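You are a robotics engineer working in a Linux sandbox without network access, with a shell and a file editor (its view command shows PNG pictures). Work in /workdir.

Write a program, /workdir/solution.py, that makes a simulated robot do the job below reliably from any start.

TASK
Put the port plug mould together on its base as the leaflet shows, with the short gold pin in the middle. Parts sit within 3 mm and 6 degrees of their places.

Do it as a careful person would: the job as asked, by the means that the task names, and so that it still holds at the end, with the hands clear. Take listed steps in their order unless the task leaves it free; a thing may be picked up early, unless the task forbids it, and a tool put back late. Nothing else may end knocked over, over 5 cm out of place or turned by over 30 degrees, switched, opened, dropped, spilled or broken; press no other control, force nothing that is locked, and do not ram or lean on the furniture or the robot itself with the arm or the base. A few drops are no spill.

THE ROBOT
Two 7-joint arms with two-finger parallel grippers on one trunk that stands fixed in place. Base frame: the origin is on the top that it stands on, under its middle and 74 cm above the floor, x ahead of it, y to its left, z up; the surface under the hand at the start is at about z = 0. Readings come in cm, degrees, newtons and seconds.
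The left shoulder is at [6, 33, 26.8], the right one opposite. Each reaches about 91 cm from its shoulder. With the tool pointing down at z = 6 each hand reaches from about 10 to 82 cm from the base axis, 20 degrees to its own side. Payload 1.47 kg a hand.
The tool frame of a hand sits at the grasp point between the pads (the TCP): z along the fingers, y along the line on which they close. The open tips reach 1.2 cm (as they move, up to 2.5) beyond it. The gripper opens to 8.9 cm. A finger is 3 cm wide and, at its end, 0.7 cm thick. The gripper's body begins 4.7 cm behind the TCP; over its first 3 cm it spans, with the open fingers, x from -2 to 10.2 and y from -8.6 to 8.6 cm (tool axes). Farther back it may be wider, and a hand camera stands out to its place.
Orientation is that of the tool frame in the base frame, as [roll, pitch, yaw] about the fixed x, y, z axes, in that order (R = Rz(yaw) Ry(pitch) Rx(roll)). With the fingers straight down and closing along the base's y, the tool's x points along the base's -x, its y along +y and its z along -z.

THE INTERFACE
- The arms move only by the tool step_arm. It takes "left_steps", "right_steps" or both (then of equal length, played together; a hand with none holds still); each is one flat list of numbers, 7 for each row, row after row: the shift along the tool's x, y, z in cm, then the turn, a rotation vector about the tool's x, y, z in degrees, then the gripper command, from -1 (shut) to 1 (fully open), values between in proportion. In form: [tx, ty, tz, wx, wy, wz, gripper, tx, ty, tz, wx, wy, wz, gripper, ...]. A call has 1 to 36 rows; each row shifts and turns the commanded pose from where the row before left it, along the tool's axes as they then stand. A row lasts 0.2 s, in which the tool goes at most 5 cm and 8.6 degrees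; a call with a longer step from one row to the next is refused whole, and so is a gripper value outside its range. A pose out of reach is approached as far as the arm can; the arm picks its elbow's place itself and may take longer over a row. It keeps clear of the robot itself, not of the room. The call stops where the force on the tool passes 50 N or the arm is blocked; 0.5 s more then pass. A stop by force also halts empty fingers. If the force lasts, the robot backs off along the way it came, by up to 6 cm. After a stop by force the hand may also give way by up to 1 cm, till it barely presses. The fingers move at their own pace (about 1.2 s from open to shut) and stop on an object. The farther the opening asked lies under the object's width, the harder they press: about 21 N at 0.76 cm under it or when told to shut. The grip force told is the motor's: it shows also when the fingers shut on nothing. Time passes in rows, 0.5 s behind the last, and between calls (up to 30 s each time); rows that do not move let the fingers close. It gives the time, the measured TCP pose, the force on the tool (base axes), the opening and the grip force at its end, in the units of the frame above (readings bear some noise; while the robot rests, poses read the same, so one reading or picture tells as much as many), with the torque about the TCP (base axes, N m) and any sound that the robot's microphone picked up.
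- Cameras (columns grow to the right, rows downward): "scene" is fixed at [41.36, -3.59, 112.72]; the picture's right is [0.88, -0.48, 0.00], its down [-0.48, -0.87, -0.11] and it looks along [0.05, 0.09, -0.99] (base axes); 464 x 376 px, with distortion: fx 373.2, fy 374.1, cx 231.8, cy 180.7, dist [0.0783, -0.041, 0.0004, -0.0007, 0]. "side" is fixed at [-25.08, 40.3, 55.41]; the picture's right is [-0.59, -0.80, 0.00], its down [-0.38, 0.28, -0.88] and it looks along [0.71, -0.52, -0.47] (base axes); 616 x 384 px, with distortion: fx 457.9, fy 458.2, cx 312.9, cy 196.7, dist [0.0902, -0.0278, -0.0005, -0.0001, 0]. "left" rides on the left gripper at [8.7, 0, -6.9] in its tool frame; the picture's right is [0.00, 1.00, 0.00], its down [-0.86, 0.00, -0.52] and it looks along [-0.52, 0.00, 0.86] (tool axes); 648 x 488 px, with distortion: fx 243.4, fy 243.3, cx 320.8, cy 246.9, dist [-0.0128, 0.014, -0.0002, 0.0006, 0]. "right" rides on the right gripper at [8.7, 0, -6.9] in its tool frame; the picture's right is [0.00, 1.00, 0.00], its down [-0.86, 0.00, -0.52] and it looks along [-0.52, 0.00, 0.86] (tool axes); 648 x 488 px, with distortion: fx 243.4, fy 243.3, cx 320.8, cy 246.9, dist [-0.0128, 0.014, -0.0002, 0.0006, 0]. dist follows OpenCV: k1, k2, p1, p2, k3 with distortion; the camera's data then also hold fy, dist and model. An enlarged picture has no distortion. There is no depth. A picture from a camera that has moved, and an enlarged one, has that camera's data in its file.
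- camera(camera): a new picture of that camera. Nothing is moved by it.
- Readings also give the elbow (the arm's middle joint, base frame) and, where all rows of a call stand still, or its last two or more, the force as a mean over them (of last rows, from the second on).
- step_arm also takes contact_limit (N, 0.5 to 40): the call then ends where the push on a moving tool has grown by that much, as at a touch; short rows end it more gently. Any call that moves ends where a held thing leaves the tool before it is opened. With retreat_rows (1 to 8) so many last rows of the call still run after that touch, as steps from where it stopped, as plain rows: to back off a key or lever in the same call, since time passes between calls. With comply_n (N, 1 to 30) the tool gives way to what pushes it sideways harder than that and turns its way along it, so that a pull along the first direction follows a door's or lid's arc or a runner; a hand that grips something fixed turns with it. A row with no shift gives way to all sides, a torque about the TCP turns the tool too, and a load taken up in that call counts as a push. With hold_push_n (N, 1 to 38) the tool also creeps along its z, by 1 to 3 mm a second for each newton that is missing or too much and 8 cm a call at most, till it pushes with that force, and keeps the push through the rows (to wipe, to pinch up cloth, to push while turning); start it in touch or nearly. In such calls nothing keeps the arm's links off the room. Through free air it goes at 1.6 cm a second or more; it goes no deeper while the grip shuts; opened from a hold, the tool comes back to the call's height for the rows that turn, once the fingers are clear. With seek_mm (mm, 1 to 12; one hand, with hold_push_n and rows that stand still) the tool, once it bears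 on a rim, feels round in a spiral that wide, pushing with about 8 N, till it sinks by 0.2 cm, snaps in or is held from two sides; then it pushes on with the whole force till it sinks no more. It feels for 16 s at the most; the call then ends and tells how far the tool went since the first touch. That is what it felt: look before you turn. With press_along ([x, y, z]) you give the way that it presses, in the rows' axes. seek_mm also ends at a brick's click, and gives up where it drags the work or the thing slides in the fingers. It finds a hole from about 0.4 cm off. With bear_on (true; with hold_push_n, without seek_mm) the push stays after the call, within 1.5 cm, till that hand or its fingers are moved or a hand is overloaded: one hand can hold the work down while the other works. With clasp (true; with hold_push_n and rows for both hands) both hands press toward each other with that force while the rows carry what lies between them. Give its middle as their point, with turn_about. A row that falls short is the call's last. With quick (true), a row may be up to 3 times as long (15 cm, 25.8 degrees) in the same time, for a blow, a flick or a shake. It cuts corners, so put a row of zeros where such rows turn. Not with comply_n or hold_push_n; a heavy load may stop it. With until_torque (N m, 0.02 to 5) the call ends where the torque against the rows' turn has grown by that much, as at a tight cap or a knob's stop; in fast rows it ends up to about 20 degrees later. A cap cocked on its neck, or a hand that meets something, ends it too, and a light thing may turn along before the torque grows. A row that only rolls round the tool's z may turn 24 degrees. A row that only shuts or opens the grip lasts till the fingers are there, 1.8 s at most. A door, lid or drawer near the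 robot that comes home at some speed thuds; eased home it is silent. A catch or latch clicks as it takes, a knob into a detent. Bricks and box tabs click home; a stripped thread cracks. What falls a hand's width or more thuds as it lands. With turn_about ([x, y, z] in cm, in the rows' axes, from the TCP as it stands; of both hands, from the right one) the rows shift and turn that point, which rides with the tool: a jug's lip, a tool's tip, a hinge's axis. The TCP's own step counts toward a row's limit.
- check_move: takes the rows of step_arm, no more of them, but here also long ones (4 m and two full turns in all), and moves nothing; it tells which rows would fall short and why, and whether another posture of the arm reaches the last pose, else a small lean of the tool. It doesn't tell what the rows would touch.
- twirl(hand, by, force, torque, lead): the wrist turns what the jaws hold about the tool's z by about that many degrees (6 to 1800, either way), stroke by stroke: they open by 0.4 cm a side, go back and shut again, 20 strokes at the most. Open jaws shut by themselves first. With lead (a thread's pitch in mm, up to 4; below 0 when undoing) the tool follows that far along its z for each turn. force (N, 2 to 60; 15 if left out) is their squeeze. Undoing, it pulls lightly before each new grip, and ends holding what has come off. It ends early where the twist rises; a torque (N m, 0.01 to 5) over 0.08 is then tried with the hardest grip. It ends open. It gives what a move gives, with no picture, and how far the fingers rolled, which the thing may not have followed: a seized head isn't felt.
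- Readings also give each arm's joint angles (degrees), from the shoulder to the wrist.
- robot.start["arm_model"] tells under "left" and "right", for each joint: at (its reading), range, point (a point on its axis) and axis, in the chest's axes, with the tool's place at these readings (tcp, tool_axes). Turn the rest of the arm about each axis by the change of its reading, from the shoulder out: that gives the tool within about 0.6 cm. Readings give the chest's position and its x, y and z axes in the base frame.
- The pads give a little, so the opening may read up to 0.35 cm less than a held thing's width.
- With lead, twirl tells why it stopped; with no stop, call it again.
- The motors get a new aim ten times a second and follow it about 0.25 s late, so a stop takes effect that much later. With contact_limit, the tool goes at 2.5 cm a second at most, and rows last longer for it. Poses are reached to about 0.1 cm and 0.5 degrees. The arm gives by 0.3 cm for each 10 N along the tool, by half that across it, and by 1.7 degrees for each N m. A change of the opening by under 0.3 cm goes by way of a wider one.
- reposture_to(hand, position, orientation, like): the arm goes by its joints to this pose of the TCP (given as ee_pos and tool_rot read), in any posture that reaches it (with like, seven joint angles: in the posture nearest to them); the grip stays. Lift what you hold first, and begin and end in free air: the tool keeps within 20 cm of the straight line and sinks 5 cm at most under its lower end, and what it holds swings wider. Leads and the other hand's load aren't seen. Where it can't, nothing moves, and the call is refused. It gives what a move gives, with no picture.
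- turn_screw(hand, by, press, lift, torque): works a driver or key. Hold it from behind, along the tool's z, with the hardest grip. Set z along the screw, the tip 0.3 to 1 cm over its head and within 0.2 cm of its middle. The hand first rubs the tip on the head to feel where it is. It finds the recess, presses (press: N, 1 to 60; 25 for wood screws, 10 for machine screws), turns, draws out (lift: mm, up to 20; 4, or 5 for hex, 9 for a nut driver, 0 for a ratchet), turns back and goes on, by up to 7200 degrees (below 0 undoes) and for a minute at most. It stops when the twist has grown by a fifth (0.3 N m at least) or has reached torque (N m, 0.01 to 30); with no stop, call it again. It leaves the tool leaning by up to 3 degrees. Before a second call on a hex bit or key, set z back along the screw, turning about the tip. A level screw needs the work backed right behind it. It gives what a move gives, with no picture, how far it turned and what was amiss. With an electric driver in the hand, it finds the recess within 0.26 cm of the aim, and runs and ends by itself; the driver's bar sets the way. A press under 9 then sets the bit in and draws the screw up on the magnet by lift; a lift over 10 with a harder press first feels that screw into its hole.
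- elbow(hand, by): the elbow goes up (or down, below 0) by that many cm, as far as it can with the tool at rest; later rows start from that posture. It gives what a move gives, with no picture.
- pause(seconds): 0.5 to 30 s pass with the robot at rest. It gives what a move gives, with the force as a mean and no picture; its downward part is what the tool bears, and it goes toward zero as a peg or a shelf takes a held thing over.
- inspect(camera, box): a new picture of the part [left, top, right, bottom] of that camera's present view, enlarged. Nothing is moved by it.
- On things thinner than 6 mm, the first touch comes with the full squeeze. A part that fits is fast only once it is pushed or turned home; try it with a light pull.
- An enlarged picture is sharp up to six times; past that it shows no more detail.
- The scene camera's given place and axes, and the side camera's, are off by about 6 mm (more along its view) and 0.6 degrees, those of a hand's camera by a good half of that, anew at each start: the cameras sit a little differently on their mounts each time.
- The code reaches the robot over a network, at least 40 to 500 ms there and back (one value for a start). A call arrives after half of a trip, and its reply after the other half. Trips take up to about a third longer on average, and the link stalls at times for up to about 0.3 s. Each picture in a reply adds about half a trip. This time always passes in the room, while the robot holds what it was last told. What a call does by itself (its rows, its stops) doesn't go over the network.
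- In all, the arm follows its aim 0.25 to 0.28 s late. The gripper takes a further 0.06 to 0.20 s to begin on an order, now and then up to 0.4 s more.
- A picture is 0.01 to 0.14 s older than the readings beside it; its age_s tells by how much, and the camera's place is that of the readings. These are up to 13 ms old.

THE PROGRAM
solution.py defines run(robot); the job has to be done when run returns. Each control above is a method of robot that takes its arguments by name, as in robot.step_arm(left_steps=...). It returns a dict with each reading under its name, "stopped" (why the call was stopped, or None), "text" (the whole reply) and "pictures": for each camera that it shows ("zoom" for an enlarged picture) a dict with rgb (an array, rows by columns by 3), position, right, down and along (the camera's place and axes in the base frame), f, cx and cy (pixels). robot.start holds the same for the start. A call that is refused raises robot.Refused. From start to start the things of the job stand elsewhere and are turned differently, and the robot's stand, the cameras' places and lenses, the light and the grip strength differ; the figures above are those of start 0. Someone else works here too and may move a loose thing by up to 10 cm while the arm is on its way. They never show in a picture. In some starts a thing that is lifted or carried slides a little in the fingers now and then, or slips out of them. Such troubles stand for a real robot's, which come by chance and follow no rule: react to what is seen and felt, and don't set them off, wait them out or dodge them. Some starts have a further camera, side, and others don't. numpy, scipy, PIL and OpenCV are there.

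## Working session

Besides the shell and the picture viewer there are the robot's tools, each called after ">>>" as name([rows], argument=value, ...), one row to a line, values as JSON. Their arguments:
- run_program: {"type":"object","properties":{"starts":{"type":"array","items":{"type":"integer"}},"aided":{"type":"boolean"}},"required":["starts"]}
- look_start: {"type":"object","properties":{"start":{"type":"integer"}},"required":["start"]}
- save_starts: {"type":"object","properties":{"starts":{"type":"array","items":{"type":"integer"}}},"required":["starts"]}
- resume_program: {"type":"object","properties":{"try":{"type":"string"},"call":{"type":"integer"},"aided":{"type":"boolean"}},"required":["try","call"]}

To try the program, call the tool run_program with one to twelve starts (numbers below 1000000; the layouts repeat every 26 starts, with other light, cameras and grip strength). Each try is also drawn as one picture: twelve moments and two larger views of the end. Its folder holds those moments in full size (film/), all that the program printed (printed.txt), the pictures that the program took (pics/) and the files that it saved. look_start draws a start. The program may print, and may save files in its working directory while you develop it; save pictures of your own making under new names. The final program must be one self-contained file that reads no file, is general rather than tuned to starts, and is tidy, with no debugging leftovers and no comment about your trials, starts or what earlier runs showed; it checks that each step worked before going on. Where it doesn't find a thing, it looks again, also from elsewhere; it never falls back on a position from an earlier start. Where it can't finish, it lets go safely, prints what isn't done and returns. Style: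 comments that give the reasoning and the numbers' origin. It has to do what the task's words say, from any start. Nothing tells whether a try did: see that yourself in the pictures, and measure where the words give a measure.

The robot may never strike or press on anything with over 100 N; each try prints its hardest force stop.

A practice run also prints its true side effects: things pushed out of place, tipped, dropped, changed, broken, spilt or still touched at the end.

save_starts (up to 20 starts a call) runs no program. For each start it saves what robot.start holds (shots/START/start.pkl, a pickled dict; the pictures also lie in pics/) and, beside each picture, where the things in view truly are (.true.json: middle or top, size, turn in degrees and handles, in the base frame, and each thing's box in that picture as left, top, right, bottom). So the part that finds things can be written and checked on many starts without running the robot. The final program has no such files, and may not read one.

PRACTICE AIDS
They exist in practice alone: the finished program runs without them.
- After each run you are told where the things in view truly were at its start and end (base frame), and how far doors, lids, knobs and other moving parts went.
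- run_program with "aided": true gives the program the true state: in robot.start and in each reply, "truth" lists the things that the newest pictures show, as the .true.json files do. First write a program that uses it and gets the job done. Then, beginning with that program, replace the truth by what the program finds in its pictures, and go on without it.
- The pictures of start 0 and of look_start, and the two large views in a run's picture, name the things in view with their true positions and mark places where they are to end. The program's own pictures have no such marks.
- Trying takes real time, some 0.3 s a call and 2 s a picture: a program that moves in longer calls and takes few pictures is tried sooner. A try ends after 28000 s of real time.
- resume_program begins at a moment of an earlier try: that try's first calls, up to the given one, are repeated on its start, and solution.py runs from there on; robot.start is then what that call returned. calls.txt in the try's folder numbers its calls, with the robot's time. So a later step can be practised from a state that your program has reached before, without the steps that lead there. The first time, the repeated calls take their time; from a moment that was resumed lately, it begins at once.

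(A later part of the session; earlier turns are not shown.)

```bash
cd /workdir; cat src/10_geometry.py src/20_parts.py
```

```text
import contextlib
import functools
import itertools
import math

import cv2
import numpy as np
from scipy.spatial.transform import Rotation


# ---------------------------------------------------------------------------
# Poses: 4 x 4 matrices in the robot's base frame, in cm and degrees
# ---------------------------------------------------------------------------

def frame(rotation=None, place=(0, 0, 0)):
    pose = np.eye(4)
    if rotation is not None:
        pose[:3, :3] = rotation
    pose[:3, 3] = place
    return pose


def shift(x=0.0, y=0.0, z=0.0):
    return frame(place=(x, y, z))


def turn(axis, degrees):
    i = "xyz".index(axis)
    j, k = (i + 1) % 3, (i + 2) % 3
    pose = np.eye(4)
    pose[j, j] = pose[k, k] = math.cos(math.radians(degrees))
    pose[k, j] = math.sin(math.radians(degrees))
    pose[j, k] = -pose[k, j]
    return pose


def flat(x, y, yaw=0.0, z=0.0):
    return shift(x, y, z) @ turn("z", yaw)


def inverse(pose):
    return frame(pose[:3, :3].T, -pose[:3, :3].T @ pose[:3, 3])


def moved(pose, points):
    return np.asarray(points, float) @ pose[:3, :3].T + pose[:3, 3]


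def nudged(pose, step, pivot):
    """The pose shifted by step[:3] and turned by step[3:] (radians) about the pivot."""
    spin = cv2.Rodrigues(np.array(step[3:], float))[0]
    return frame(spin, pivot + step[:3] - spin @ pivot) @ pose


def twist(rotation):
    """Rotation vector in degrees."""
    return Rotation.from_matrix(rotation[..., :3, :3]).as_rotvec(degrees=True)


def yaw_of(pose):
    return math.degrees(math.atan2(pose[1, 0], pose[0, 0]))


def lean_of(pose):
    return math.degrees(math.acos(np.clip(pose[2, 2], -1, 1)))


def wrapped(degrees, period=360):
    return (degrees + period / 2) % period - period / 2


def length(vectors):
    return np.linalg.norm(vectors, axis=-1)


def grid(*axes):
    return np.stack(np.meshgrid(*axes, indexing="ij"), -1).reshape(-1, len(axes))


def spaced(low, high, step):
    return np.linspace(low, high, int(math.ceil((high - low) / step)) + 1)


def cross(a, b):
    """np.cross, without its overhead on small arrays."""
    i, j = [1, 2, 0], [2, 0, 1]
    return a[..., i] * b[..., j] - a[..., j] * b[..., i]


class Shape:
    """Solids that hide and block things, and the edges that show on them.

    boxes: x0, x1, y0, y1, z0, z1     rods: x, y, radius, z0, z1
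    balls: x, y, z, radius            rims: x, y, radius, z (circles that show)
    hoops: radius, z, the wire's radius (rings of round wire about the z axis, which show but hide nothing)
    """

    def __init__(self, boxes=(), rods=(), balls=(), rims=(), hoops=()):
        self.boxes = np.array(boxes, float).reshape(-1, 3, 2)
        self.rods = np.array(rods, float).reshape(-1, 5)
        self.balls = np.array(balls, float).reshape(-1, 4)
        self.rims, self.hoops = list(rims), list(hoops)
        self._creases = self._corners = self._skin = None

    @staticmethod
    def _along(a, b, count):
        a, b = np.array(a, float), np.array(b, float)
        share = (np.arange(count)[:, None] + 1) / (count + 1)
        return np.hstack([a + share * (b - a), np.tile((b - a) / length(b - a), (count, 1))])

    @staticmethod
    def _round(x, y, radius, z):
        t = np.linspace(0, 2 * np.pi, 16 if radius < 0.6 else 32, endpoint=False)
        c, s, zero = np.cos(t), np.sin(t), 0 * t
        return np.column_stack([x + radius * c, y + radius * s, z + zero, -s, c, zero])

    def edges(self, eye):
        """Points on the edges, seen from the eye, and the edges' directions there."""
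        if self._creases is None:
            lines = [(a, b) for box in self.boxes for a, b in itertools.combinations(grid(*box), 2) if np.sum(a != b) == 1]
            self._creases = [self._along(a, b, int(np.clip(2.5 * math.dist(a, b), 3, 30))) for a, b in lines]
            self._creases += [self._round(*rim) for rim in self.rims]
        parts = list(self._creases)
        for radius, z, wire in self.hoops:
            core = self._round(0, 0, radius, z)
            aside = cross(core[:, 3:], eye - core[:, :3])
            aside = np.hstack([wire * aside / length(aside)[:, None], 0 * aside])
            parts += [core + aside, core - aside]
        for x, y, radius, z0, z1 in self.rods:
            away = math.hypot(eye[0] - x, eye[1] - y)
            # A very short rod stands for a chamfer, which has no straight sides.
            if away > 2 * radius and z1 - z0 > 0.35:
                toward, side = math.atan2(eye[1] - y, eye[0] - x), math.acos(radius / away)
                for t in (toward + side, toward - side):
                    at = (x + radius * math.cos(t), y + radius * math.sin(t))
                    parts.append(self._along((*at, z0), (*at, z1), int(np.clip(4 * (z1 - z0), 3, 16))))
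        parts = np.vstack(parts)
        return parts[:, :3], parts[:, 3:]

    def hides(self, points, eye, grow=0.0):
        """Which of the points lie behind or inside a solid, seen from the eye."""
        start, way = points[:, None], (eye - points)[:, None] + 1e-9
        hidden = np.zeros(len(points), bool)
        if len(self.boxes):
            a, b = (self.boxes[:, :, 0] - grow - start) / way, (self.boxes[:, :, 1] + grow - start) / way
            enter, leave = np.minimum(a, b).max(2), np.maximum(a, b).min(2)
            hidden |= (np.maximum(enter, 0) < np.minimum(leave, 1)).any(1)
        if len(self.rods):
            off, speed = start[..., :2] - self.rods[:, :2], (way[..., :2] ** 2).sum(2)
            nearest = -(off * way[..., :2]).sum(2) / speed
            half = np.sqrt(np.maximum(nearest ** 2 - ((off ** 2).sum(2) - (self.rods[:, 2] + grow) ** 2) / speed, 0))
            a = (self.rods[:, 3] - grow - start[..., 2]) / way[..., 2]
            b = (self.rods[:, 4] + grow - start[..., 2]) / way[..., 2]
            enter = np.maximum(nearest - half, np.minimum(a, b))
            leave = np.minimum(nearest + half, np.maximum(a, b))
            hidden |= (np.maximum(enter, 0) < np.minimum(leave, 1)).any(1)
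        if len(self.balls):
            off = self.balls[:, :3] - start
            share = np.clip((off * way).sum(2) / (way ** 2).sum(2), 0, 1)
            hidden |= (length(off - share[..., None] * way) < self.balls[:, 3] + grow).any(1)
        return hidden

    def distance(self, points):
        """How far each point is from the nearest solid (below 0 inside it)."""
        points = np.asarray(points)[..., None, :]
        nearest = np.full(points.shape[:-2], np.inf)
        overs = []
        if len(self.boxes):
            overs.append(np.maximum(self.boxes[:, :, 0] - points, points - self.boxes[:, :, 1]))
        if len(self.rods):
            height = np.maximum(self.rods[:, 3] - points[..., 2], points[..., 2] - self.rods[:, 4])
            overs.append(np.stack([length(points[..., :2] - self.rods[:, :2]) - self.rods[:, 2], height], -1))
        for over in overs:
            nearest = np.minimum(nearest, (length(np.maximum(over, 0)) + np.minimum(over.max(-1), 0)).min(-1))
        if len(self.balls):
            nearest = np.minimum(nearest, (length(points - self.balls[:, :3]) - self.balls[:, 3]).min(-1))
        return nearest

    def corners(self):
        """The corners of the boxes, and twelve points round each end of each rod."""
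        if self._corners is None:
            t = np.arange(12) * np.pi / 6
            self._corners = np.vstack([grid(*box) for box in self.boxes] + [
                np.column_stack([x + radius * np.cos(t), y + radius * np.sin(t), z + 0 * t])
                for x, y, radius, *ends in self.rods for z in ends])
        return self._corners

    def skin(self):
        """Points on the surface, closer together than a finger is thick (0.7 cm)."""
        if self._skin is None:
            parts = []
            for box in self.boxes:
                points = grid(*[spaced(low, high, 0.65) for low, high in box])
                parts.append(points[((points == box[:, 0]) | (points == box[:, 1])).any(1)])
            for x, y, radius, z0, z1 in self.rods:
                t, z = grid(spaced(0, 2 * np.pi, min(0.5 / radius, np.pi / 4))[1:], spaced(z0, z1, 0.65)).T
                parts.append(np.column_stack([x + radius * np.cos(t), y + radius * np.sin(t), z]))
            self._skin = np.vstack(parts)
        return self._skin


class Thing:
    """A shape at a pose."""

    def __init__(self, shape, pose=None):
        self.shape, self.pose = shape, np.eye(4) if pose is None else pose

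    def hides(self, points, eye, grow=0.0):
        back = inverse(self.pose)
        return self.shape.hides(moved(back, points), moved(back, eye), grow)

    def distance(self, points):
        return self.shape.distance(moved(inverse(self.pose), points))


# ---------------------------------------------------------------------------
# The kit. Sizes were measured on close pictures from a calibrated hand camera.
# Each thing's origin is the middle of its foot; x is the mould's long way.
# ---------------------------------------------------------------------------

# Tints as log(R/G), log(B/G), log brightness. WOOD is the table's usual one; the
# others are relative to the table's in the same picture, in light and in shade.
WOOD = np.array([0.21, -0.29])
COLOURS = {
    "wood": [(0, 0, 0), (0.03, -0.03, -0.6), (-0.06, 0.1, 0.1)],
    "dark": [(-0.19, 0.3, -1.0)],
    "grey": [(-0.19, 0.28, -0.2)],
    "white": [(-0.19, 0.26, 0.35)],
    "blue": [(-0.7, 0.77, 0), (-0.45, 0.6, 0)],
    "green": [(-0.72, -0.11, -0.3), (-0.45, 0.0, -0.2)],
    "red": [(0.76, 0.14, 0), (0.45, 0.2, 0), (0.1, 0.24, 0.1)],
    "yellow": [(0.03, -0.7, 0), (0.03, -1.2, -0.2)],
    "copper": [(0.3, -0.3, -0.2), (0.6, -0.5, -0.6)],
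}
METAL = ("dark", "grey", "white")
# How far a hand camera may sit off its given place: cm, then radians.
MOUNT_ERROR = np.array([0.3, 0.3, 0.5, 0.006, 0.006, 0.006])

PILLARS = [(x, y) for x in (-6.2, 6.2) for y in (-1.7, 1.7)]
GUIDES = [(-3.7, 0), (3.7, 0)]
CAVITIES = [(-2.0, 0), (2.0, 0)]
MIDDLE = [(0, 0)]
BASE_TOP = 1.6
PILLAR_TOP = 11.2


class Kind:
    """What a part looks like, and how it is held: across its y, by its top.

    falls are the turns (axis, degrees) after which it may come to rest; a part that flips is the same either way up.
    """

    def __init__(self, name, shape, colours, width=0.0, bite=0.0, falls=(), flips=False):
        self.name, self.shape, self.colours = name, shape, colours
        self.flips = flips
        self.width = width    # between the pads
        self.bite = bite      # how far the finger tips reach down its sides
        corners = shape.corners()
        self.height = max([corners[:, 2].max()] + [z + wire for _, z, wire in shape.hoops])
        self.radius = length(corners[:, :2]).max()
        self.middle = np.array([0, 0, self.height / 2])
        self.size = length(corners - self.middle).max()
        self.round = not len(shape.boxes)
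        self.rests = [np.eye(4)]
        for axis, degrees in falls:
            # A part with a head lies aslant, with its middle as low as can be.
            tipped = [turn(axis, degrees + slant) @ shift(*-self.middle) for slant in (range(-15, 16) if self.round else [0])]
            rise, rest = min(((-moved(pose, corners)[:, 2].min(), pose) for pose in tipped), key=lambda pair: pair[0])
            self.rests.append(shift(z=rise) @ rest)
        # The turns that leave it as it was.
        self.twins = np.array([shift(*self.middle) @ turn("x", flip) @ turn("z", spin) @ shift(*-self.middle)
                               for flip in (0, 180)[:1 + flips] for spin in range(0, 360, 15 if self.round else 180)])

    def squared(self, pose):
        """The twin of a pose that is nearest to one of the rests."""
        if self.round:
            pose = pose @ turn("z", math.degrees(math.atan2(-pose[2, 1], -pose[2, 0])))
        return min(pose @ self.twins, key=lambda twin: round(Part(self, twin).slant))


class Part(Thing):
    def __init__(self, kind, pose, foot=0.0):
        super().__init__(kind.shape, pose)
        self.kind = kind
        self.foot = foot    # the height over the table of its lowest point

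    @property
    def middle(self):
        return moved(self.pose, self.kind.middle)

    @property
    def rest(self):
        """Which of its kind's rests it is nearest to; 0 is standing."""
        return int(np.argmax([rest[2, :3] @ self.pose[2, :3] for rest in self.kind.rests]))

    @property
    def slant(self):
        """By how many degrees it leans from that rest."""
        return lean_of(self.pose @ inverse(self.kind.rests[self.rest]))

    @property
    def astray(self):
        """Whether it leans on something, or rests on something other than the table or the rack's floor."""
        return self.slant > 4 or self.foot not in (0, RACK_FLOOR)

    @property
    def fallen(self):
        return bool(self.rest) or self.astray

    def heights(self):
        return moved(self.pose, self.shape.corners())[:, 2]

    def resting(self):
        """Its pose, brought to the height at which it ought to rest."""
        return shift(z=self.foot - self.heights().min()) @ self.pose

    def twins(self):
        """The resting poses that are all one for this part, and in the same rest."""
        poses = self.resting() @ self.kind.twins
        likeness = poses[:, 2, :3] @ self.kind.rests[self.rest][2, :3]
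        return poses[likeness > likeness.max() - 0.02]


def holes(places, radius, z):
    return [(x, y, radius, z) for x, y in places]


def plate(name, size, colours, bite, bores, below=None):
    """The bores show on its top, and also underneath unless others are given for that side."""
    x, y, z = size
    rims = [rim for side, height in ((bores, z), (below or bores, 0)) for places, radius in side for rim in holes(places, radius, height)]
    falls = [("y", 90), ("x", 90)] + [("y", 180)] * bool(below)
    return Kind(name, Shape([(-x / 2, x / 2, -y / 2, y / 2, 0, z)], rims=rims), colours, y, bite, falls, flips=not below)


def pin(name, height, colours):
    shape = Shape(rods=[(0, 0, 0.7, 0, 0.4), (0, 0, 0.4, 0.4, height - 0.3), (0, 0, 0.26, height - 0.3, height)],
                  rims=[(0, 0, 0.7, 0), (0, 0, 0.7, 0.4), (0, 0, 0.27, height)])
    return Kind(name, shape, colours, 0.8, 1.9, [("y", 90)])


# The base's edges are bevelled, so its outline shows a little lower than its top.
BASE = Kind("base", Shape(
    [(-9.94, 9.94, -4.7, 4.7, 0, 1.44)],
    rods=[(x, y, 0.49, BASE_TOP, 10.5) for x, y in PILLARS] + [(x, y, 0.39, BASE_TOP, 5.4) for x, y in GUIDES]
    + [(x, y, 0.29, PILLAR_TOP - 0.3, PILLAR_TOP) for x, y in PILLARS],
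    rims=holes(PILLARS, 0.295, PILLAR_TOP) + holes(GUIDES, 0.23, 5.88)), METAL)
RACK_HOLES = [(x, 0) for x in (-6.75, -2.25, 2.25, 6.75)]
RACK_FLOOR = 2.6
RACK = plate("pin rack", (18.05, 4.44, 4.0), ("white", "grey"), 0, [(RACK_HOLES, 0.75)])
# The leaflet is an A3 board that leans back over its flat foot; its origin is on its front edge.
LEAFLET = Shape([(-21, 21, 0, 30.2, -0.1, 0)])
LEAFLET_STANCE = shift(z=0.25) @ turn("x", 90 - 28.8)
LEAFLET_FOOT = Shape([(-21, 21, 0, 18.5, 0, 0.25)])
# The base is screwed to the table. In its frame, with y toward the leaflet, the top runs between
# these corners; the wall rises behind the high y, and a partition beyond the low x.
TABLE_LOW, TABLE_HIGH = np.array([-61.5, -39.4]), np.array([61.5, 49.2])
# All that is beyond the top's edges or within 1 cm of them.
BEYOND = Shape([(-500, TABLE_LOW[0] + 1, -500, 500, -1, 0), (TABLE_HIGH[0] - 1, 500, -500, 500, -1, 0),
                (-500, 500, -500, TABLE_LOW[1] + 1, -1, 0), (-500, 500, TABLE_HIGH[1] - 1, 500, -1, 0)])

EJECTOR = plate("ejector plate", (9.4, 5.6, 1.2), ("dark", "grey"), 1.0,
                [(GUIDES, 0.45), (CAVITIES + MIDDLE, 0.75)], [(GUIDES, 0.45)])
GOLD_PIN = pin("gold pin", 5.6, ("yellow", "copper"))
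STEEL_PIN = pin("ejector pin", 6.8, METAL)
RETAINER = plate("retainer plate", (9.4, 5.6, 1.0), ("blue",), 0.82, [(GUIDES + CAVITIES + MIDDLE, 0.445)])
SPRING = Kind("spring", Shape(rods=[(0, 0, 0.755, 0, 2.02)], rims=[(0, 0, 0.8, 0.16)], hoops=[(0.655, 2.1, 0.115)]),
              ("yellow",), 1.54, 1.35, [("y", 90)], flips=True)
SPACER = plate("spacer block", (2.6, 5.6, 4.6), METAL, 1.4, [([(0, -1.7), (0, 1.7)], 0.57)])
CORE = plate("core plate", (15, 5.6, 1.8), ("white", "grey"), 1.5,
             [(PILLARS, 0.55), (MIDDLE, 0.44), (CAVITIES, 1.03)], [(PILLARS, 0.55), (MIDDLE + CAVITIES, 0.47)])
INSERT = Kind("core insert", Shape(rods=[(0, 0, 1.0, 0, 0.8), (0, 0, 0.83, 0.8, 1.88), (0, 0, 0.69, 1.88, 2.0)],
                                   rims=[(0, 0, 0.455, 0), (0, 0, 0.86, 0), (0, 0, 1.0, 0.16), (0, 0, 1.0, 0.8),
                                         (0, 0, 0.7, 2.0), (0, 0, 0.455, 2.0)]),
              ("copper",), 1.66, 0.9, [("y", 90), ("y", 180)])
CAVITY = plate("cavity plate", (15, 5.6, 2.2), ("green",), 1.8,
               [(PILLARS, 0.565), (MIDDLE, 0.665)], [(PILLARS, 0.565), (MIDDLE, 0.665), (CAVITIES, 0.97)])
COVER = plate("cover plate", (15, 5.6, 1.2), ("red",), 1.0, [(PILLARS, 0.565), (MIDDLE, 0.665)])
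BUSH = Kind("sprue bush", Shape(rods=[(0, 0, 0.6, 0, 3.4), (0, 0, 1.29, 3.4, 4.46), (0, 0, 1.14, 4.46, 4.6)],
                                rims=[(0, 0, 0.41, 0), (0, 0, 0.6, 0.2), (0, 0, 1.29, 3.4), (0, 0, 1.15, 4.6), (0, 0, 0.345, 4.6)]),
            METAL, 2.6, 1.0, [("y", 90), ("y", 180)])
RING = Kind("locating ring", Shape(rods=[(0, 0, 2.48, 0, 1.15)], rims=[(0, 0, 2.45, 0), (0, 0, 2.45, 1.15), (0, 0, 1.46, 1.15)]),
            ("dark", "grey"), 5.0, 0.95, flips=True)


class Step:
    """One part's seat: x along its host's long way, and heights over the table.

    The host is the thing whose holes or pins say where the part must go; entry is the
    height of the part's foot at which it first meets them.
    """

    def __init__(self, kind, x, foot, entry, host=BASE):
        self.kind, self.x, self.foot, self.entry, self.host = kind, x, foot, entry, host


# The leaflet's order. The gold pin goes in before the longer two, which would stand in the fingers' way.
STEPS = [
    Step(EJECTOR, 0, 1.6, 5.9),
    Step(GOLD_PIN, 0, 2.4, 2.8, EJECTOR),
    Step(STEEL_PIN, -2.0, 2.4, 2.8, EJECTOR), Step(STEEL_PIN, 2.0, 2.4, 2.8, EJECTOR),
    Step(RETAINER, 0, 2.8, 9.2, EJECTOR),
    Step(SPRING, -3.7, 3.8, 5.9), Step(SPRING, 3.7, 3.8, 5.9),
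    Step(SPACER, -6.2, 1.6, PILLAR_TOP), Step(SPACER, 6.2, 1.6, PILLAR_TOP),
    Step(CORE, 0, 6.2, PILLAR_TOP),
    Step(INSERT, -2.0, 7.2, 9.2, CORE), Step(INSERT, 2.0, 7.2, 9.2, CORE),
    Step(CAVITY, 0, 8.0, PILLAR_TOP),
    Step(COVER, 0, 10.2, PILLAR_TOP),
    Step(BUSH, 0, 8.0, 11.4, COVER),
    Step(RING, 0, 11.4, 12.6, BUSH),
]
```

```bash
cd /workdir; cat src/25_body.py
```

```text
# ---------------------------------------------------------------------------
# The robot's body, measured on pictures of it from the fixed cameras
# ---------------------------------------------------------------------------

HANDS = ("left", "right")
FULL_OPENING = 8.88
WRIST = 24.7    # from the TCP back to the flange's axis crossing
WRIST_REACH = 72.2    # from the shoulder to that crossing, at the most
# Balls that cover the right arm with all joints at 0 (the left is its mirror image):
# the link they ride on (0 is the fixed foot), x, y, z from the shoulder, radius.
ARM_BALLS = np.array([
    (0, 0, 0, -24, 6.3), (0, 0, 0, -19, 5.4), (0, 0, 0, -14, 5.4), (0, 0, 0, -8, 5.4),
    (1, 0, 0, 0, 5.5), (1, 0, -2, 0, 5.5),
    (2, 0, 7.5, 0, 5.5), (2, 0, 7, 5, 5.2), (2, 0, 4, 10, 5), (2, 0, 8, 14, 4.2), (2, 0, 0, 14, 5),
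    (3, 0, 0, 20, 5), (3, 2.5, 0, 25, 5), (3, 5.25, 0, 29.3, 5), (3, 5.25, 2, 29.3, 5),
    (4, 5.25, -7, 29.3, 5), (4, 3, -6.5, 34, 5), (4, -2.5, 0, 36, 4.8), (4, -1, -3, 39, 4.5), (4, -2.5, 0, 43, 4.5),
    (5, -2.5, 0, 48, 4.5), (5, -2.5, -3, 52, 4), (5, -2.5, -7, 57, 3.2), (5, -2.5, -7, 63.5, 3.8),
    (6, -2.5, 0, 63.5, 4.8), (6, -10.1, 0, 63.5, 4.8), (6, -10.1, 0, 69, 4.8)])
# Between the arms stands a mast on a round foot and a bracket; it leans away from the table.
MAST = Shape([(-4, 7.35, -2.65, 2.65, 8.8, 10.9), (-3.7, 3.7, -3.1, 3.1, 4.5, 6.4)],
             rods=[(0, 0, 5.0, 0, 4.5), (0, 0, 2.8, 6.4, 8.8), (-7.3, 0, 3.9, 7.5, 12.3)],
             balls=[(-0.3 - 0.26 * rise, 0, 11 + rise, max(2.1, rise / 9)) for rise in range(0, 76, 2)])


def finger_tips(opening):
    """How far the tips reach beyond the TCP: each finger swings on a 5.5 cm link."""
    return math.sqrt(5.5 ** 2 - (opening / 2 - 0.9) ** 2) - 2.97


def gripper(opening):
    """The hand's shape in the tool frame."""
    y, tip = opening / 2, finger_tips(opening)
    finger = [(-1.6, 1.6, y, y + 0.7, tip - 4.1, tip),                    # pad
              (-0.9, 0.9, y + 0.7, y + 1.3, tip - 4.1, tip - 0.9),        # its back
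              (-1.5, 1.5, y + 0.3, y + 2.1, -4.7, tip - 3.9),             # the linkage, in three steps out to its elbow
              (-1.0, 1.0, y + 0.3, y + 3.3, tip - 8.5, tip - 4.7),
              (-0.7, 0.7, y + 3.3, 5.45 + 0.76 * y, -9.2, tip - 5.5 - 0.1 * y)]
    mirrored = [(x0, x1, -y1, -y0, z0, z1) for x0, x1, y0, y1, z0, z1 in finger]
    body = [(-2.0, 2.0, -5.1, 5.1, -7.7, -4.7), (-3.0, 3.0, -5.6, 5.6, -10.5, -7.7), (-3.8, 3.8, -5.6, 5.6, -17, -10.5),
            (-5.7, -3.6, -1.7, 1.7, -12.6, -8.2), (3.0, 8.0, -1.2, 1.2, -12.6, -8.4),    # a plug, the camera's strut
            (7.6, 8.6, -1.25, 1.25, -9.6, -7.0), (8.6, 11.0, -1.25, 1.25, -9.6, -6.3)]   # the camera
    return Shape(finger + mirrored + body)


def fingers_and_nose(opening):
    """The part of the hand that its own camera can see."""
    return Shape(gripper(opening).boxes[:11])


class Chain:
    """One arm's kinematics, for many postures at once (n x 7 joint angles)."""

    def __init__(self, start, hand):
        model = start["arm_model"][hand]
        chest = frame(np.array(start["chest axes"], float).T, start["chest position"])
        self.at, self.range = np.array(model["at"], float), np.array(model["range"], float)
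        self.points = moved(chest, model["point"])
        self.axes = np.array(model["axis"]) @ chest[:3, :3].T
        self.axes /= length(self.axes)[:, None]
        self.skews = np.array([np.cross(np.eye(3), axis) for axis in self.axes])
        self.rest = chest @ frame(Rotation.from_matrix(np.array(model["tool_axes"]).T).as_matrix(), model["tcp"])
        self.shoulder, self.side = self.points[0], 1 if hand == "right" else -1
        self.refused = np.zeros((0, 7))    # postures that the controller would not take
        self.link_of, self.radii = ARM_BALLS[:, 0].astype(int), ARM_BALLS[:, 4]
        centres = np.column_stack([ARM_BALLS[:, 1:4] * (1, self.side, 1) + self.shoulder, np.ones(len(ARM_BALLS))])
        self.centres = np.linalg.solve(self.links(np.zeros((1, 7)))[0, self.link_of], centres[..., None])

    def links(self, postures):
        """How the foot and each link have moved from where the model describes them."""
        angles = np.radians(postures - self.at)[..., None, None]
        joints = np.tile(np.eye(4), (len(postures), 8, 1, 1))
        spins = np.eye(3) + np.sin(angles) * self.skews + (1 - np.cos(angles)) * (self.skews @ self.skews)
        joints[:, 1:, :3, :3] = spins
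        joints[:, 1:, :3, 3] = self.points - (spins @ self.points[..., None])[..., 0]
        for i in range(2, 8):
            joints[:, i] = joints[:, i - 1] @ joints[:, i]
        return joints

    def refuse(self, *postures):
        self.refused = np.vstack([self.refused, *postures])

    def tools(self, postures):
        return self.links(postures)[:, 7] @ self.rest

    def balls(self, postures):
        return (self.links(postures)[:, self.link_of] @ self.centres)[..., :3, 0]

    def solve(self, goals, postures, swivel=True):
        """Postures near the given ones that reach the goals, and which of them do.

        Without swivel the third joint stays as given, which settles the elbow's place.
        """
        postures = np.array(postures, float)
        busy = np.arange(len(postures))
        # Stay 8 degrees off the joints' ends, where the controller swings the elbow about.
        low, high = self.range[:, 0] + 8, self.range[:, 1] - 8
        for _ in range(40):
            links = self.links(postures[busy])
            tools = links[:, 7] @ self.rest
            # A radian weighs as much as 30 cm, about the hand's length.
            errors = np.hstack([goals[busy, :3, 3] - tools[:, :3, 3],
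                                30 * np.radians(twist(goals[busy, :3, :3] @ tools[:, :3, :3].transpose(0, 2, 1)))])
            open_ = length(errors) > 0.02
            busy, links, tools, errors = busy[open_], links[open_, :7], tools[open_], errors[open_]
            if not len(busy):
                break
            axes = (links[..., :3, :3] @ self.axes[..., None])[..., 0]
            points = (links[..., :3, :3] @ self.points[..., None])[..., 0] + links[..., :3, 3]
            effect = np.concatenate([cross(axes, tools[:, None, :3, 3] - points), 30 * axes], 2)
            effect[:, 2] *= swivel
            steps = (effect @ np.linalg.solve(effect.transpose(0, 2, 1) @ effect + np.eye(6), errors[..., None]))[..., 0]
            steps /= np.maximum(1, np.abs(steps).max(1, keepdims=True) / 0.4)
            postures[busy] = np.clip(postures[busy] + np.degrees(steps), low, high)
        return postures, ~np.isin(np.arange(len(postures)), busy)

    def guesses(self, goals, swivel):
        """Elbow-up postures that face the goals, to start solving from."""
        wrists = goals[:, :3, 3] - WRIST * goals[:, :3, 2] - self.shoulder
        facing = np.degrees(np.arctan2(wrists[:, 1], wrists[:, 0]))
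        # The last joint reads 0 with the camera on the hand's far side; the tool's y tells its heading.
        heading = np.degrees(np.arctan2(goals[:, 0, 1], -goals[:, 1, 1]))
        out = length(wrists[:, :2])
        postures = np.zeros((len(goals), 7))
        postures[:, 0] = facing * self.side - swivel
        postures[:, 1] = np.interp(out, (10, 40, 70), (-45, 0, 60))
        postures[:, 2] = swivel
        postures[:, 3] = np.interp(out, (10, 40, 70), (165, 125, 50))
        postures[:, 5] = 60
        postures[:, 6] = wrapped(facing - heading) * self.side
        return postures
```

```bash
cd /workdir; cat src/30_vision.py
```

```text
# ---------------------------------------------------------------------------
# Seeing: colour says where a thing may be, its edges say exactly where it is
# ---------------------------------------------------------------------------

class View:
    """One picture as that of an ideal pinhole camera, with what stood in its way."""

    def __init__(self, picture, mount, blockers, wood=None, told=None):
        given = frame(Rotation.from_matrix(np.column_stack(
            [picture["right"], picture["down"], picture["along"]])).as_matrix(), picture["position"])
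        self.told = given if told is None else told
        self.pose = self.told @ mount    # the mount is how the camera really sits, off its told pose
        self.blockers = list(blockers)
        self.f = float(picture["f"])
        # The given centre counts from a pixel's corner, OpenCV from its middle.
        self.centre = np.array([picture["cx"], picture["cy"]], float) - 0.5
        self.rgb = np.ascontiguousarray(picture["rgb"])
        self.size = np.array(self.rgb.shape[1::-1])
        if np.any(picture.get("dist", 0)):
            real, ideal = (np.array([[self.f, 0, self.centre[0]], [0, fy, self.centre[1]], [0, 0, 1]])
                           for fy in (picture.get("fy", self.f), self.f))
            maps = cv2.initUndistortRectifyMap(real, np.array(picture["dist"], float), None, ideal,
                                               tuple(int(n) for n in self.size), cv2.CV_32FC1)
            self.rgb = cv2.remap(self.rgb, *maps, cv2.INTER_CUBIC, borderMode=cv2.BORDER_REPLICATE)
        self._wood, self._slopes, self._colours, self._covered = wood, {}, None, None

    @property
    def eye(self):
        return self.pose[:3, 3]

    def project(self, points):
        """Pixels of the points, and which of them fall inside the picture."""
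        local = (points - self.eye) @ self.pose[:3, :3]
        pixels = self.f * local[..., :2] / np.maximum(local[..., 2:], 1e-3) + self.centre
        return pixels, (local[..., 2] > 1) & (pixels > 2).all(-1) & (pixels < self.size - 3).all(-1)

    def zoom_at(self, point):
        """Pixels for each cm at that point."""
        return self.f / max((point - self.eye) @ self.pose[:3, 2], 1)

    def flow(self, points):
        """How each point's pixel moves with the point: n x 2 x 3."""
        local = (points - self.eye) @ self.pose[:3, :3]
        axes = self.pose[:3, :3].T
        return (axes[:2] - (local[:, :2] / local[:, 2:])[..., None] * axes[2]) * (self.f / local[:, 2, None, None])

    def sees(self, points, others=()):
        seen = self.project(points)[1]
        # The robot's outline is known to some mm only, the measured things' exactly.
        for things, grow in ((self.blockers, 0.1), (others, -0.02)):
            for thing in things:
                seen[seen] = ~thing.hides(points[seen], self.eye, grow)
        return seen

    def slopes(self, blur=0.8):
        """Gradients of the three colours; the root evens out dark and bright parts."""
        if blur not in self._slopes:
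            image = cv2.GaussianBlur(np.sqrt(self.rgb.astype(np.float32) + 8) * 20, (0, 0), blur)
            self._slopes[blur] = [cv2.Sobel(image, cv2.CV_32F, *way, scale=blur / 6.4) for way in ((1, 0), (0, 1))]
        return self._slopes[blur]

    def tints(self):
        """log(R/G), log(B/G) and log brightness of each pixel."""
        image = cv2.GaussianBlur(self.rgb.astype(np.float32), (0, 0), 0.7) + 5
        red, green, blue = cv2.split(np.log(image))
        return cv2.merge([red - green, blue - green, np.log(image.mean(2))])

    @property
    def wood(self):
        """The table's tint in this picture: it stands for the camera's cast and exposure."""
        if self._wood is None or len(self._wood) < 3:
            tints = self.tints()
            if self._wood is None:
                # Straight ahead of the robot, bare table is most of what there is to see.
                points = grid(spaced(15, 70, 1), spaced(-18, 18, 1), [0])
                x, y = self.project(points[self.sees(points)])[0].astype(int).T
                self._wood = np.median(tints[y, x, :2], 0) if len(x) else WOOD
            tints = tints[::4, ::4].reshape(-1, 3)
            tints = tints[tints[:, 2] > np.median(tints[:, 2]) - 0.5]
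            near = length(tints[:, :2] - self._wood) < 0.07
            self._wood = np.median(tints[near], 0) if near.mean() > 0.02 else np.append(self._wood, np.median(tints[:, 2]))
        return self._wood

    def colours(self):
        """Each pixel's place in COLOURS."""
        if self._colours is None:
            tints = self.tints() - self.wood.astype(np.float32)
            nearest = np.full(tints.shape[:2], np.inf, np.float32)
            self._colours = np.zeros(tints.shape[:2], np.uint8)
            for index, samples in enumerate(COLOURS.values()):
                for red, blue, bright in samples:
                    # Light changes brightness much more than tint, so brightness counts little.
                    gap = (tints[..., 0] - red) ** 2 + (tints[..., 1] - blue) ** 2 + 0.03 * (tints[..., 2] - bright) ** 2
                    self._colours[gap < nearest] = index
                    nearest = np.minimum(nearest, gap)
        return self._colours

    def behind(self, things):
        """The pixels at which these things hide the table's plane; one ray tells for each square of 6."""
        rows, columns = (np.arange(2.5, n + 3, 6) for n in self.size[::-1])
        rays = np.insert((grid(rows, columns)[:, ::-1] - self.centre) / self.f, 2, 1, axis=1) @ self.pose[:3, :3].T
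        ends = self.eye + rays * (self.eye[2] / np.maximum(-rays[:, 2:], 0.2))
        hidden = np.zeros(len(ends), bool)
        for thing in things:
            hidden[~hidden] = thing.hides(ends[~hidden], self.eye, 0.2)
        return hidden.reshape(len(rows), -1).repeat(6, 0).repeat(6, 1)[:self.size[1], :self.size[0]]

    def covered(self):
        """The pixels at which the robot or the leaflet is in the way."""
        if self._covered is None:
            self._covered = self.behind(self.blockers)
        return self._covered

    def coloured(self, points, names):
        """1 where a point shows one of these colours, 0 where another, NaN where it's unseen."""
        pixels, inside = self.project(points)
        x, y = np.moveaxis(np.clip(np.rint(pixels), 0, self.size - 1).astype(int), -1, 0)
        wanted = np.array([name in names for name in COLOURS], np.float32)
        return np.where(inside & ~self.covered()[y, x], wanted[self.colours()[y, x]], np.float32(np.nan))


def outline(thing, view, others=()):
    """The thing's edge points that the view sees: places, pixels and normals in the picture."""
    eye = moved(inverse(thing.pose), view.eye)
    local, along = thing.shape.edges(eye)
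    points, along = moved(thing.pose, local), along @ thing.pose[:3, :3].T
    keep = ~thing.shape.hides(local, eye, -0.02) & (points[:, 2] > 0.15)
    # An edge along the table or the base is blurred by its contact shadow, so it is left out.
    if thing.pose[2, 3] < 2 and lean_of(thing.pose) < 45:
        keep &= local[:, 2] > 0.02
    keep[keep] = view.sees(points[keep], others)
    points, along = points[keep], along[keep]
    way = np.einsum("nij,nj->ni", view.flow(points), along)
    keep = length(way) > 0.15 * view.zoom_at(thing.pose[:3, 3])
    return points[keep], view.project(points[keep])[0], (way[:, ::-1] * (-1, 1))[keep] / length(way[keep])[:, None]


def nearest_edges(view, pixels, normals, reach):
    """How far along each normal the best edge lies (in pixels), and whether there is one."""
    steps = np.arange(-math.ceil(reach) - 1, math.ceil(reach) + 1.1, 0.5)
    x, y = (pixels[:, :, None] + normals[:, :, None] * steps).astype(np.float32).transpose(1, 0, 2)
    gx, gy = (cv2.remap(slope, x, y, cv2.INTER_CUBIC) for slope in view.slopes())
    nx, ny = normals[:, None, :1], normals[:, None, 1:]
    across, along = length(gx * nx + gy * ny), length(gy * nx - gx * ny)
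    before, here, after = across[:, :-2], across[:, 1:-1], across[:, 2:]
    # Grain makes slopes of up to about 2.5; a true edge is steeper and runs the right way.
    peak = (here >= before) & (here > after) & (here > 1.7 * along[:, 1:-1]) & (here > 2.5)
    best = (peak * np.sqrt(here) * np.exp(-1.4 * (steps[1:-1] / reach) ** 2)).argmax(1)
    pick = np.arange(len(pixels)), best
    before, here, after = before[pick], here[pick], after[pick]
    return steps[1:-1][best] + 0.25 * (before - after) / np.minimum(before - 2 * here + after, -1e-6), peak[pick]


def freedom(xy=0.0, z=0.0, lean=0.0, yaw=0.0):
    """How far (cm, degrees) a fit may take a pose from the expected one; 0 holds it."""
    return np.maximum([xy, xy, z, math.radians(lean), math.radians(lean), math.radians(yaw)], 1e-6)


class Fit:
    """A pose found by its edges, and the share of the visible edges that bear it out."""

    def __init__(self, pose, share=0.0, count=0):
        self.pose, self.share, self.count = pose, share, count

    @property
    def evidence(self):
        """How many more of the edge points bear it out than don't."""
        return (2 * self.share - 1) * self.count


def fit(thing, views, loose, others=(), reach=0.3, about=None, mount=None):
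    """Draws the thing's edges onto those in the views, searching ever more narrowly.

    loose counts along and about the axes of the pose about (else level ones at the thing's foot).
    With a mount, the views' camera mount is fitted too, and changed in place.
    """
    now = Thing(thing.shape, thing.pose)
    about = shift(*thing.pose[:3, 3]) if about is None else about
    pivot, axes = about[:3, 3], about[:3, :3]
    stiff = 1 / np.concatenate([loose, MOUNT_ERROR if mount is not None else np.full(6, 1e-6)]) ** 2
    total = np.zeros(12)
    for narrowing in (1, 1, 0.5, 0.25, 0.12, 0.06, 0.06):
        rows, gaps, widths, count = [], [], [], 0
        for view in views:
            points, pixels, normals = outline(now, view, others)
            if len(points):
                # Bevels make the shapes uncertain by some 0.3 mm, however close the view.
                width = np.clip(max(reach * narrowing, 0.06) * view.zoom_at(pivot), 2, 30)
                gap, found = nearest_edges(view, pixels, normals, width)
                pull = np.einsum("ni,nij->nj", normals, view.flow(points))
                rows.append(np.hstack([pull @ axes, cross(points - pivot, pull) @ axes, -pull @ view.pose[:3, :3],
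                                       -cross(points - view.eye, pull) @ view.pose[:3, :3]])[found])
                gaps.append(gap[found])
                widths.append(np.full(found.sum(), width / 4))
                count += len(points)
        if sum(map(len, gaps)) < 6:
            return Fit(now.pose)
        rows, gaps, widths = np.vstack(rows), np.concatenate(gaps), np.concatenate(widths)
        step = np.zeros(12)
        for _ in range(5):
            # Neighbouring points err together, so each counts as if it were 5 widths uncertain.
            weighted = rows.T / (widths ** 2 + (gaps - rows @ step) ** 2) / 25
            step = np.linalg.solve(weighted @ rows + np.diag(stiff), weighted @ gaps - stiff * total)
        total += step
        now.pose = nudged(now.pose, np.append(axes @ step[:3], axes @ step[3:6]), pivot)
        if mount is not None:
            mount[:] = mount @ nudged(np.eye(4), step[6:], np.zeros(3))
            for view in views:
                view.pose = view.told @ mount
    return Fit(now.pose, np.sum(np.abs(gaps - rows @ step) < 2.4 * widths) / count, count)


def fit_held(part, view, tool, others=()):
    """Where a held part is: most likely as it was, or else slid down between the pads and perhaps swung.

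    One picture tells little of how far off a small part is, so the fit must not shift it along the pads.
    """
    along, across = cross(tool[:3, 1], np.array([0, 0, 1.0])), tool[:3, 1]
    pads = frame(Rotation.from_matrix(np.column_stack([along, across, cross(along, across)])).as_matrix(),
                 moved(tool, (0, 0, finger_tips(part.kind.width) - part.kind.bite / 2)))
    still = fit(part, [view], np.array([0.03, 0.06, 0.06, 0.01, 0.025, 0.012]), others, 0.2, pads)
    if still.share > 0.9:
        return still
    slid = max((fit(Thing(part.shape, pads @ shift(z=-drop) @ turn("y", swing) @ inverse(pads) @ part.pose),
                    [view], np.array([0.04, 0.06, 0.2, 0.01, 0.06, 0.012]), others, 0.2, pads)
                for drop in (0, 0.3, 0.6, 0.9, 1.2) for swing in ((0,) if still.share > 0.7 else (0, -6, 6, -12, 12))),
               key=lambda found: found.share)
    return slid if slid.share > max(still.share + 0.12, 0.55) else still


def snap(shape, poses, view, radius, others=()):
    """Slides each pose over a level disc and gives the few that lie best on the view's edges."""
    zoom = view.zoom_at(poses[0][:3, 3])
    size = length(shape.corners()[:, :2]).max()
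    blur = next((b for b in (0.8, 1.6, 3.2) if b > zoom * min(radius, size) / 16), 6.4)
    gx, gy = view.slopes(blur)
    step = max(1.5 * blur / zoom, radius / 24)
    slides = grid(*[np.arange(-(radius // step), radius // step + 1) * step] * 2)
    slides = slides[length(slides) <= radius]
    scores = np.zeros((len(poses), len(slides)))
    for i, pose in enumerate(poses):
        points, pixels, normals = (a[::1 + len(a) // 150] for a in outline(Thing(shape, pose), view, others))
        if len(points) < 8:
            continue
        at = pixels[:, :, None] + view.flow(points)[:, :, :2] @ slides.T
        x, y = at.astype(np.float32).transpose(1, 0, 2)
        dx, dy = cv2.remap(gx, x, y, cv2.INTER_LINEAR), cv2.remap(gy, x, y, cv2.INTER_LINEAR)
        nx, ny = normals.T.astype(np.float32)[:, :, None, None]
        across, along = ((dx * nx + dy * ny) ** 2).sum(2), ((dy * nx - dx * ny) ** 2).sum(2)
        # Any clear edge counts about 1, so that one glaring edge can't outvote the rest.
        scores[i] = ((across - along) / (across + along + 60)).sum(0) / (len(points) + 10)
    best, floor = [], max(0.7 * scores.max(), 0)
    while len(best) < 3 and scores.max() > floor:
        i, j = np.unravel_index(scores.argmax(), scores.shape)
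        best.append(shift(*slides[j]) @ poses[i])
        scores[:, length(slides - slides[j]) < 2.5 * step] = 0
    return best or [poses[len(poses) // 2]]


def spots(kind, view, low, high, most):
    """The standing poses between low and high where the view shows a patch of the kind's colours and size."""
    corners = kind.shape.corners()
    # Seen aslant, a patch is centred on the part's middle. The base's is that of its plate alone.
    top = BASE.shape.boxes[0, 2, 1] if kind is BASE else kind.height / 2
    cell = 0.25 if kind.radius < 3 else 0.5
    xs, ys = (np.arange(a, b, cell) for a, b in zip(low, high))
    patch = view.coloured(grid(xs, ys, [top]), kind.colours).reshape(len(xs), len(ys))
    half = int((length(corners[:, :2]).max() + 1.5) / cell)
    best, best_yaw = np.zeros(patch.shape, np.float32), np.zeros(patch.shape)
    for yaw in [0] if kind.round else range(0, 180, 15):
        inside = np.zeros((2 * half + 1,) * 2, np.uint8)
        hull = cv2.convexHull(np.rint(moved(turn("z", yaw), corners)[:, 1::-1] / cell + half).astype(np.int32))
        cv2.fillConvexPoly(inside, hull, 1)
        around = cv2.dilate(inside, np.ones((5, 5), np.uint8)) - inside
        # What is unseen counts a little against the patch, so a half hidden thing still shows.
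        score = (cv2.filter2D(np.nan_to_num(patch, nan=0.3), -1, inside / inside.sum())
                 - 0.8 * cv2.filter2D(np.nan_to_num(patch, nan=0.4), -1, around / around.sum()))
        best_yaw[score > best] = yaw
        best = np.maximum(best, score)
    found = []
    while len(found) < most and best.max() > 0.2:
        i, j = np.unravel_index(best.argmax(), best.shape)
        found.append(flat(xs[i], ys[j], best_yaw[i, j]))
        cv2.circle(best, (int(j), int(i)), int(max(1.5, kind.radius / 2) / cell), 0, -1)
    return found


def settle(kind, pose, view, others=(), radius=2.0, swing=15):
    """From a rough pose on the table to a fitted one."""
    turns = [0] if kind.round else spaced(0, swing, 30 / max(kind.radius, 4))
    turns = np.union1d(turns, np.negative(turns))
    poses = [nudged(pose, np.radians([0, 0, 0, 0, 0, a]), moved(pose, kind.middle)) for a in turns]
    # Far out, the arm's readings err by up to 2 mm in height. The larger a thing, the better its size tells that.
    loose = freedom(xy=0.5, z=0.03 * kind.radius, yaw=5 * (len(poses) > 1))
    fits = [fit(Thing(kind.shape, pose), [view], loose, others, min(0.3, radius / 2))
            for pose in snap(kind.shape, poses, view, radius, others)]
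    return max(fits, key=lambda found: found.share * found.count / (found.count + 20))


def way_up(part, views, others):
    """The part as it is, or upside down in the same place if the views say so. A plate's two faces differ in their bores."""
    if not part.kind.round and not part.kind.flips:
        poses = part.pose, part.pose @ shift(z=part.kind.height) @ turn("x", 180)
        kept, flipped = (fit(Thing(part.shape, pose), views, freedom(xy=0.05, yaw=0.5), others, 0.15) for pose in poses)
        log('WAY UP', part.kind.name, part.rest, round(kept.evidence), round(flipped.evidence), kept.count, flipped.count)
        # A bore's rim has 32 points.
        if flipped.evidence > kept.evidence + 12:
            return Part(part.kind, part.kind.squared(poses[1]), part.foot)
    return part


def fit_mount(pose, views, mount, others):
    """Fits the base, from about this pose, together with the mount of the camera that took the views."""
    # An offset camera shows the base elsewhere in each view. Those places tell the offset well enough
    # that the edges are then not drawn to the wrong side of a pillar.
    rows, gaps = [], []
    for view in views:
        place = settle(BASE, pose, view, others, radius=1.5, swing=3).pose[:3, 3]
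        flow = view.flow(place[None] + (0, 0, 4))[0]
        rows.append(np.hstack([flow[:, :2], -flow @ view.pose[:3, :2]]))
        gaps.append(flow @ place)
    x, y, *offset = np.linalg.lstsq(np.vstack(rows), np.concatenate(gaps), rcond=None)[0]
    mount[:] = mount @ shift(*offset)
    for view in views:
        view.pose = view.told @ mount
    found = Fit(flat(x, y, yaw_of(pose)))
    for reach in (0.5, 0.2):
        found = fit(Thing(BASE.shape, found.pose), views, freedom(xy=1, z=0.05, yaw=2), others, reach, mount=mount)
    return found


def colour_share(part, view, others=()):
    """How much of what the view shows of the part has its colours (NaN if it shows none of it)."""
    eye = moved(inverse(part.pose), view.eye)
    local = part.shape.skin()
    # Tops show the colour best; but a pin has none to speak of, and the insert's mirrors the lamps.
    if not part.rest and part.kind not in (GOLD_PIN, STEEL_PIN, INSERT):
        local = local[local[:, 2] > part.kind.height - 0.3]
    local = local[~part.shape.hides(local, eye, -0.02)] * (0.8, 0.8, 1)
    points = moved(part.pose, local)
    shown = view.coloured(points[view.sees(points, others)], part.kind.colours)
    shown = shown[~np.isnan(shown)]
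    return shown.mean() if len(shown) > 2 else math.nan


def find_leaflet(base, views):
    """The front edge of the leaflet, which faces a long side of the base; None if it isn't seen."""
    board = moved(LEAFLET_STANCE, np.vstack([grid(spaced(-20, 20, 5), [1.2], [0]),
                                             grid([-20, -10, 0, 10, 20], [4, 8, 12, 16, 22, 28], [0])]))
    table = np.vstack([grid(spaced(-20, 20, 5), [-1.2], [0]),
                       moved(LEAFLET_STANCE, grid([-22.2, 22.2], [0.5, 2, 4, 6, 9, 12], [0]))])
    poses = np.array([base @ turn("z", side) @ flat(*place) for side in (0, 180)
                      for place in grid(spaced(-27, 27, 1.5), spaced(18, 32, 1), spaced(-12, 12, 3))])
    # Each point votes: the table's wood should show round the board, and not on it.
    votes = 0
    for view, (points, sign) in itertools.product(views, ((table, 1), (board, -1))):
        placed = points @ poses[:, :3, :3].transpose(0, 2, 1) + poses[:, None, :3, 3]
        votes += sign * np.nansum(view.coloured(placed, ("wood",)) - 0.5, 1)
    rough = poses[votes.argmax()] @ LEAFLET_STANCE
    found = fit(Thing(LEAFLET, rough), views, freedom(xy=1, yaw=3), reach=1.5)
    return found.pose @ inverse(LEAFLET_STANCE) if votes.max() > 15 and found.count > 40 else None
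```

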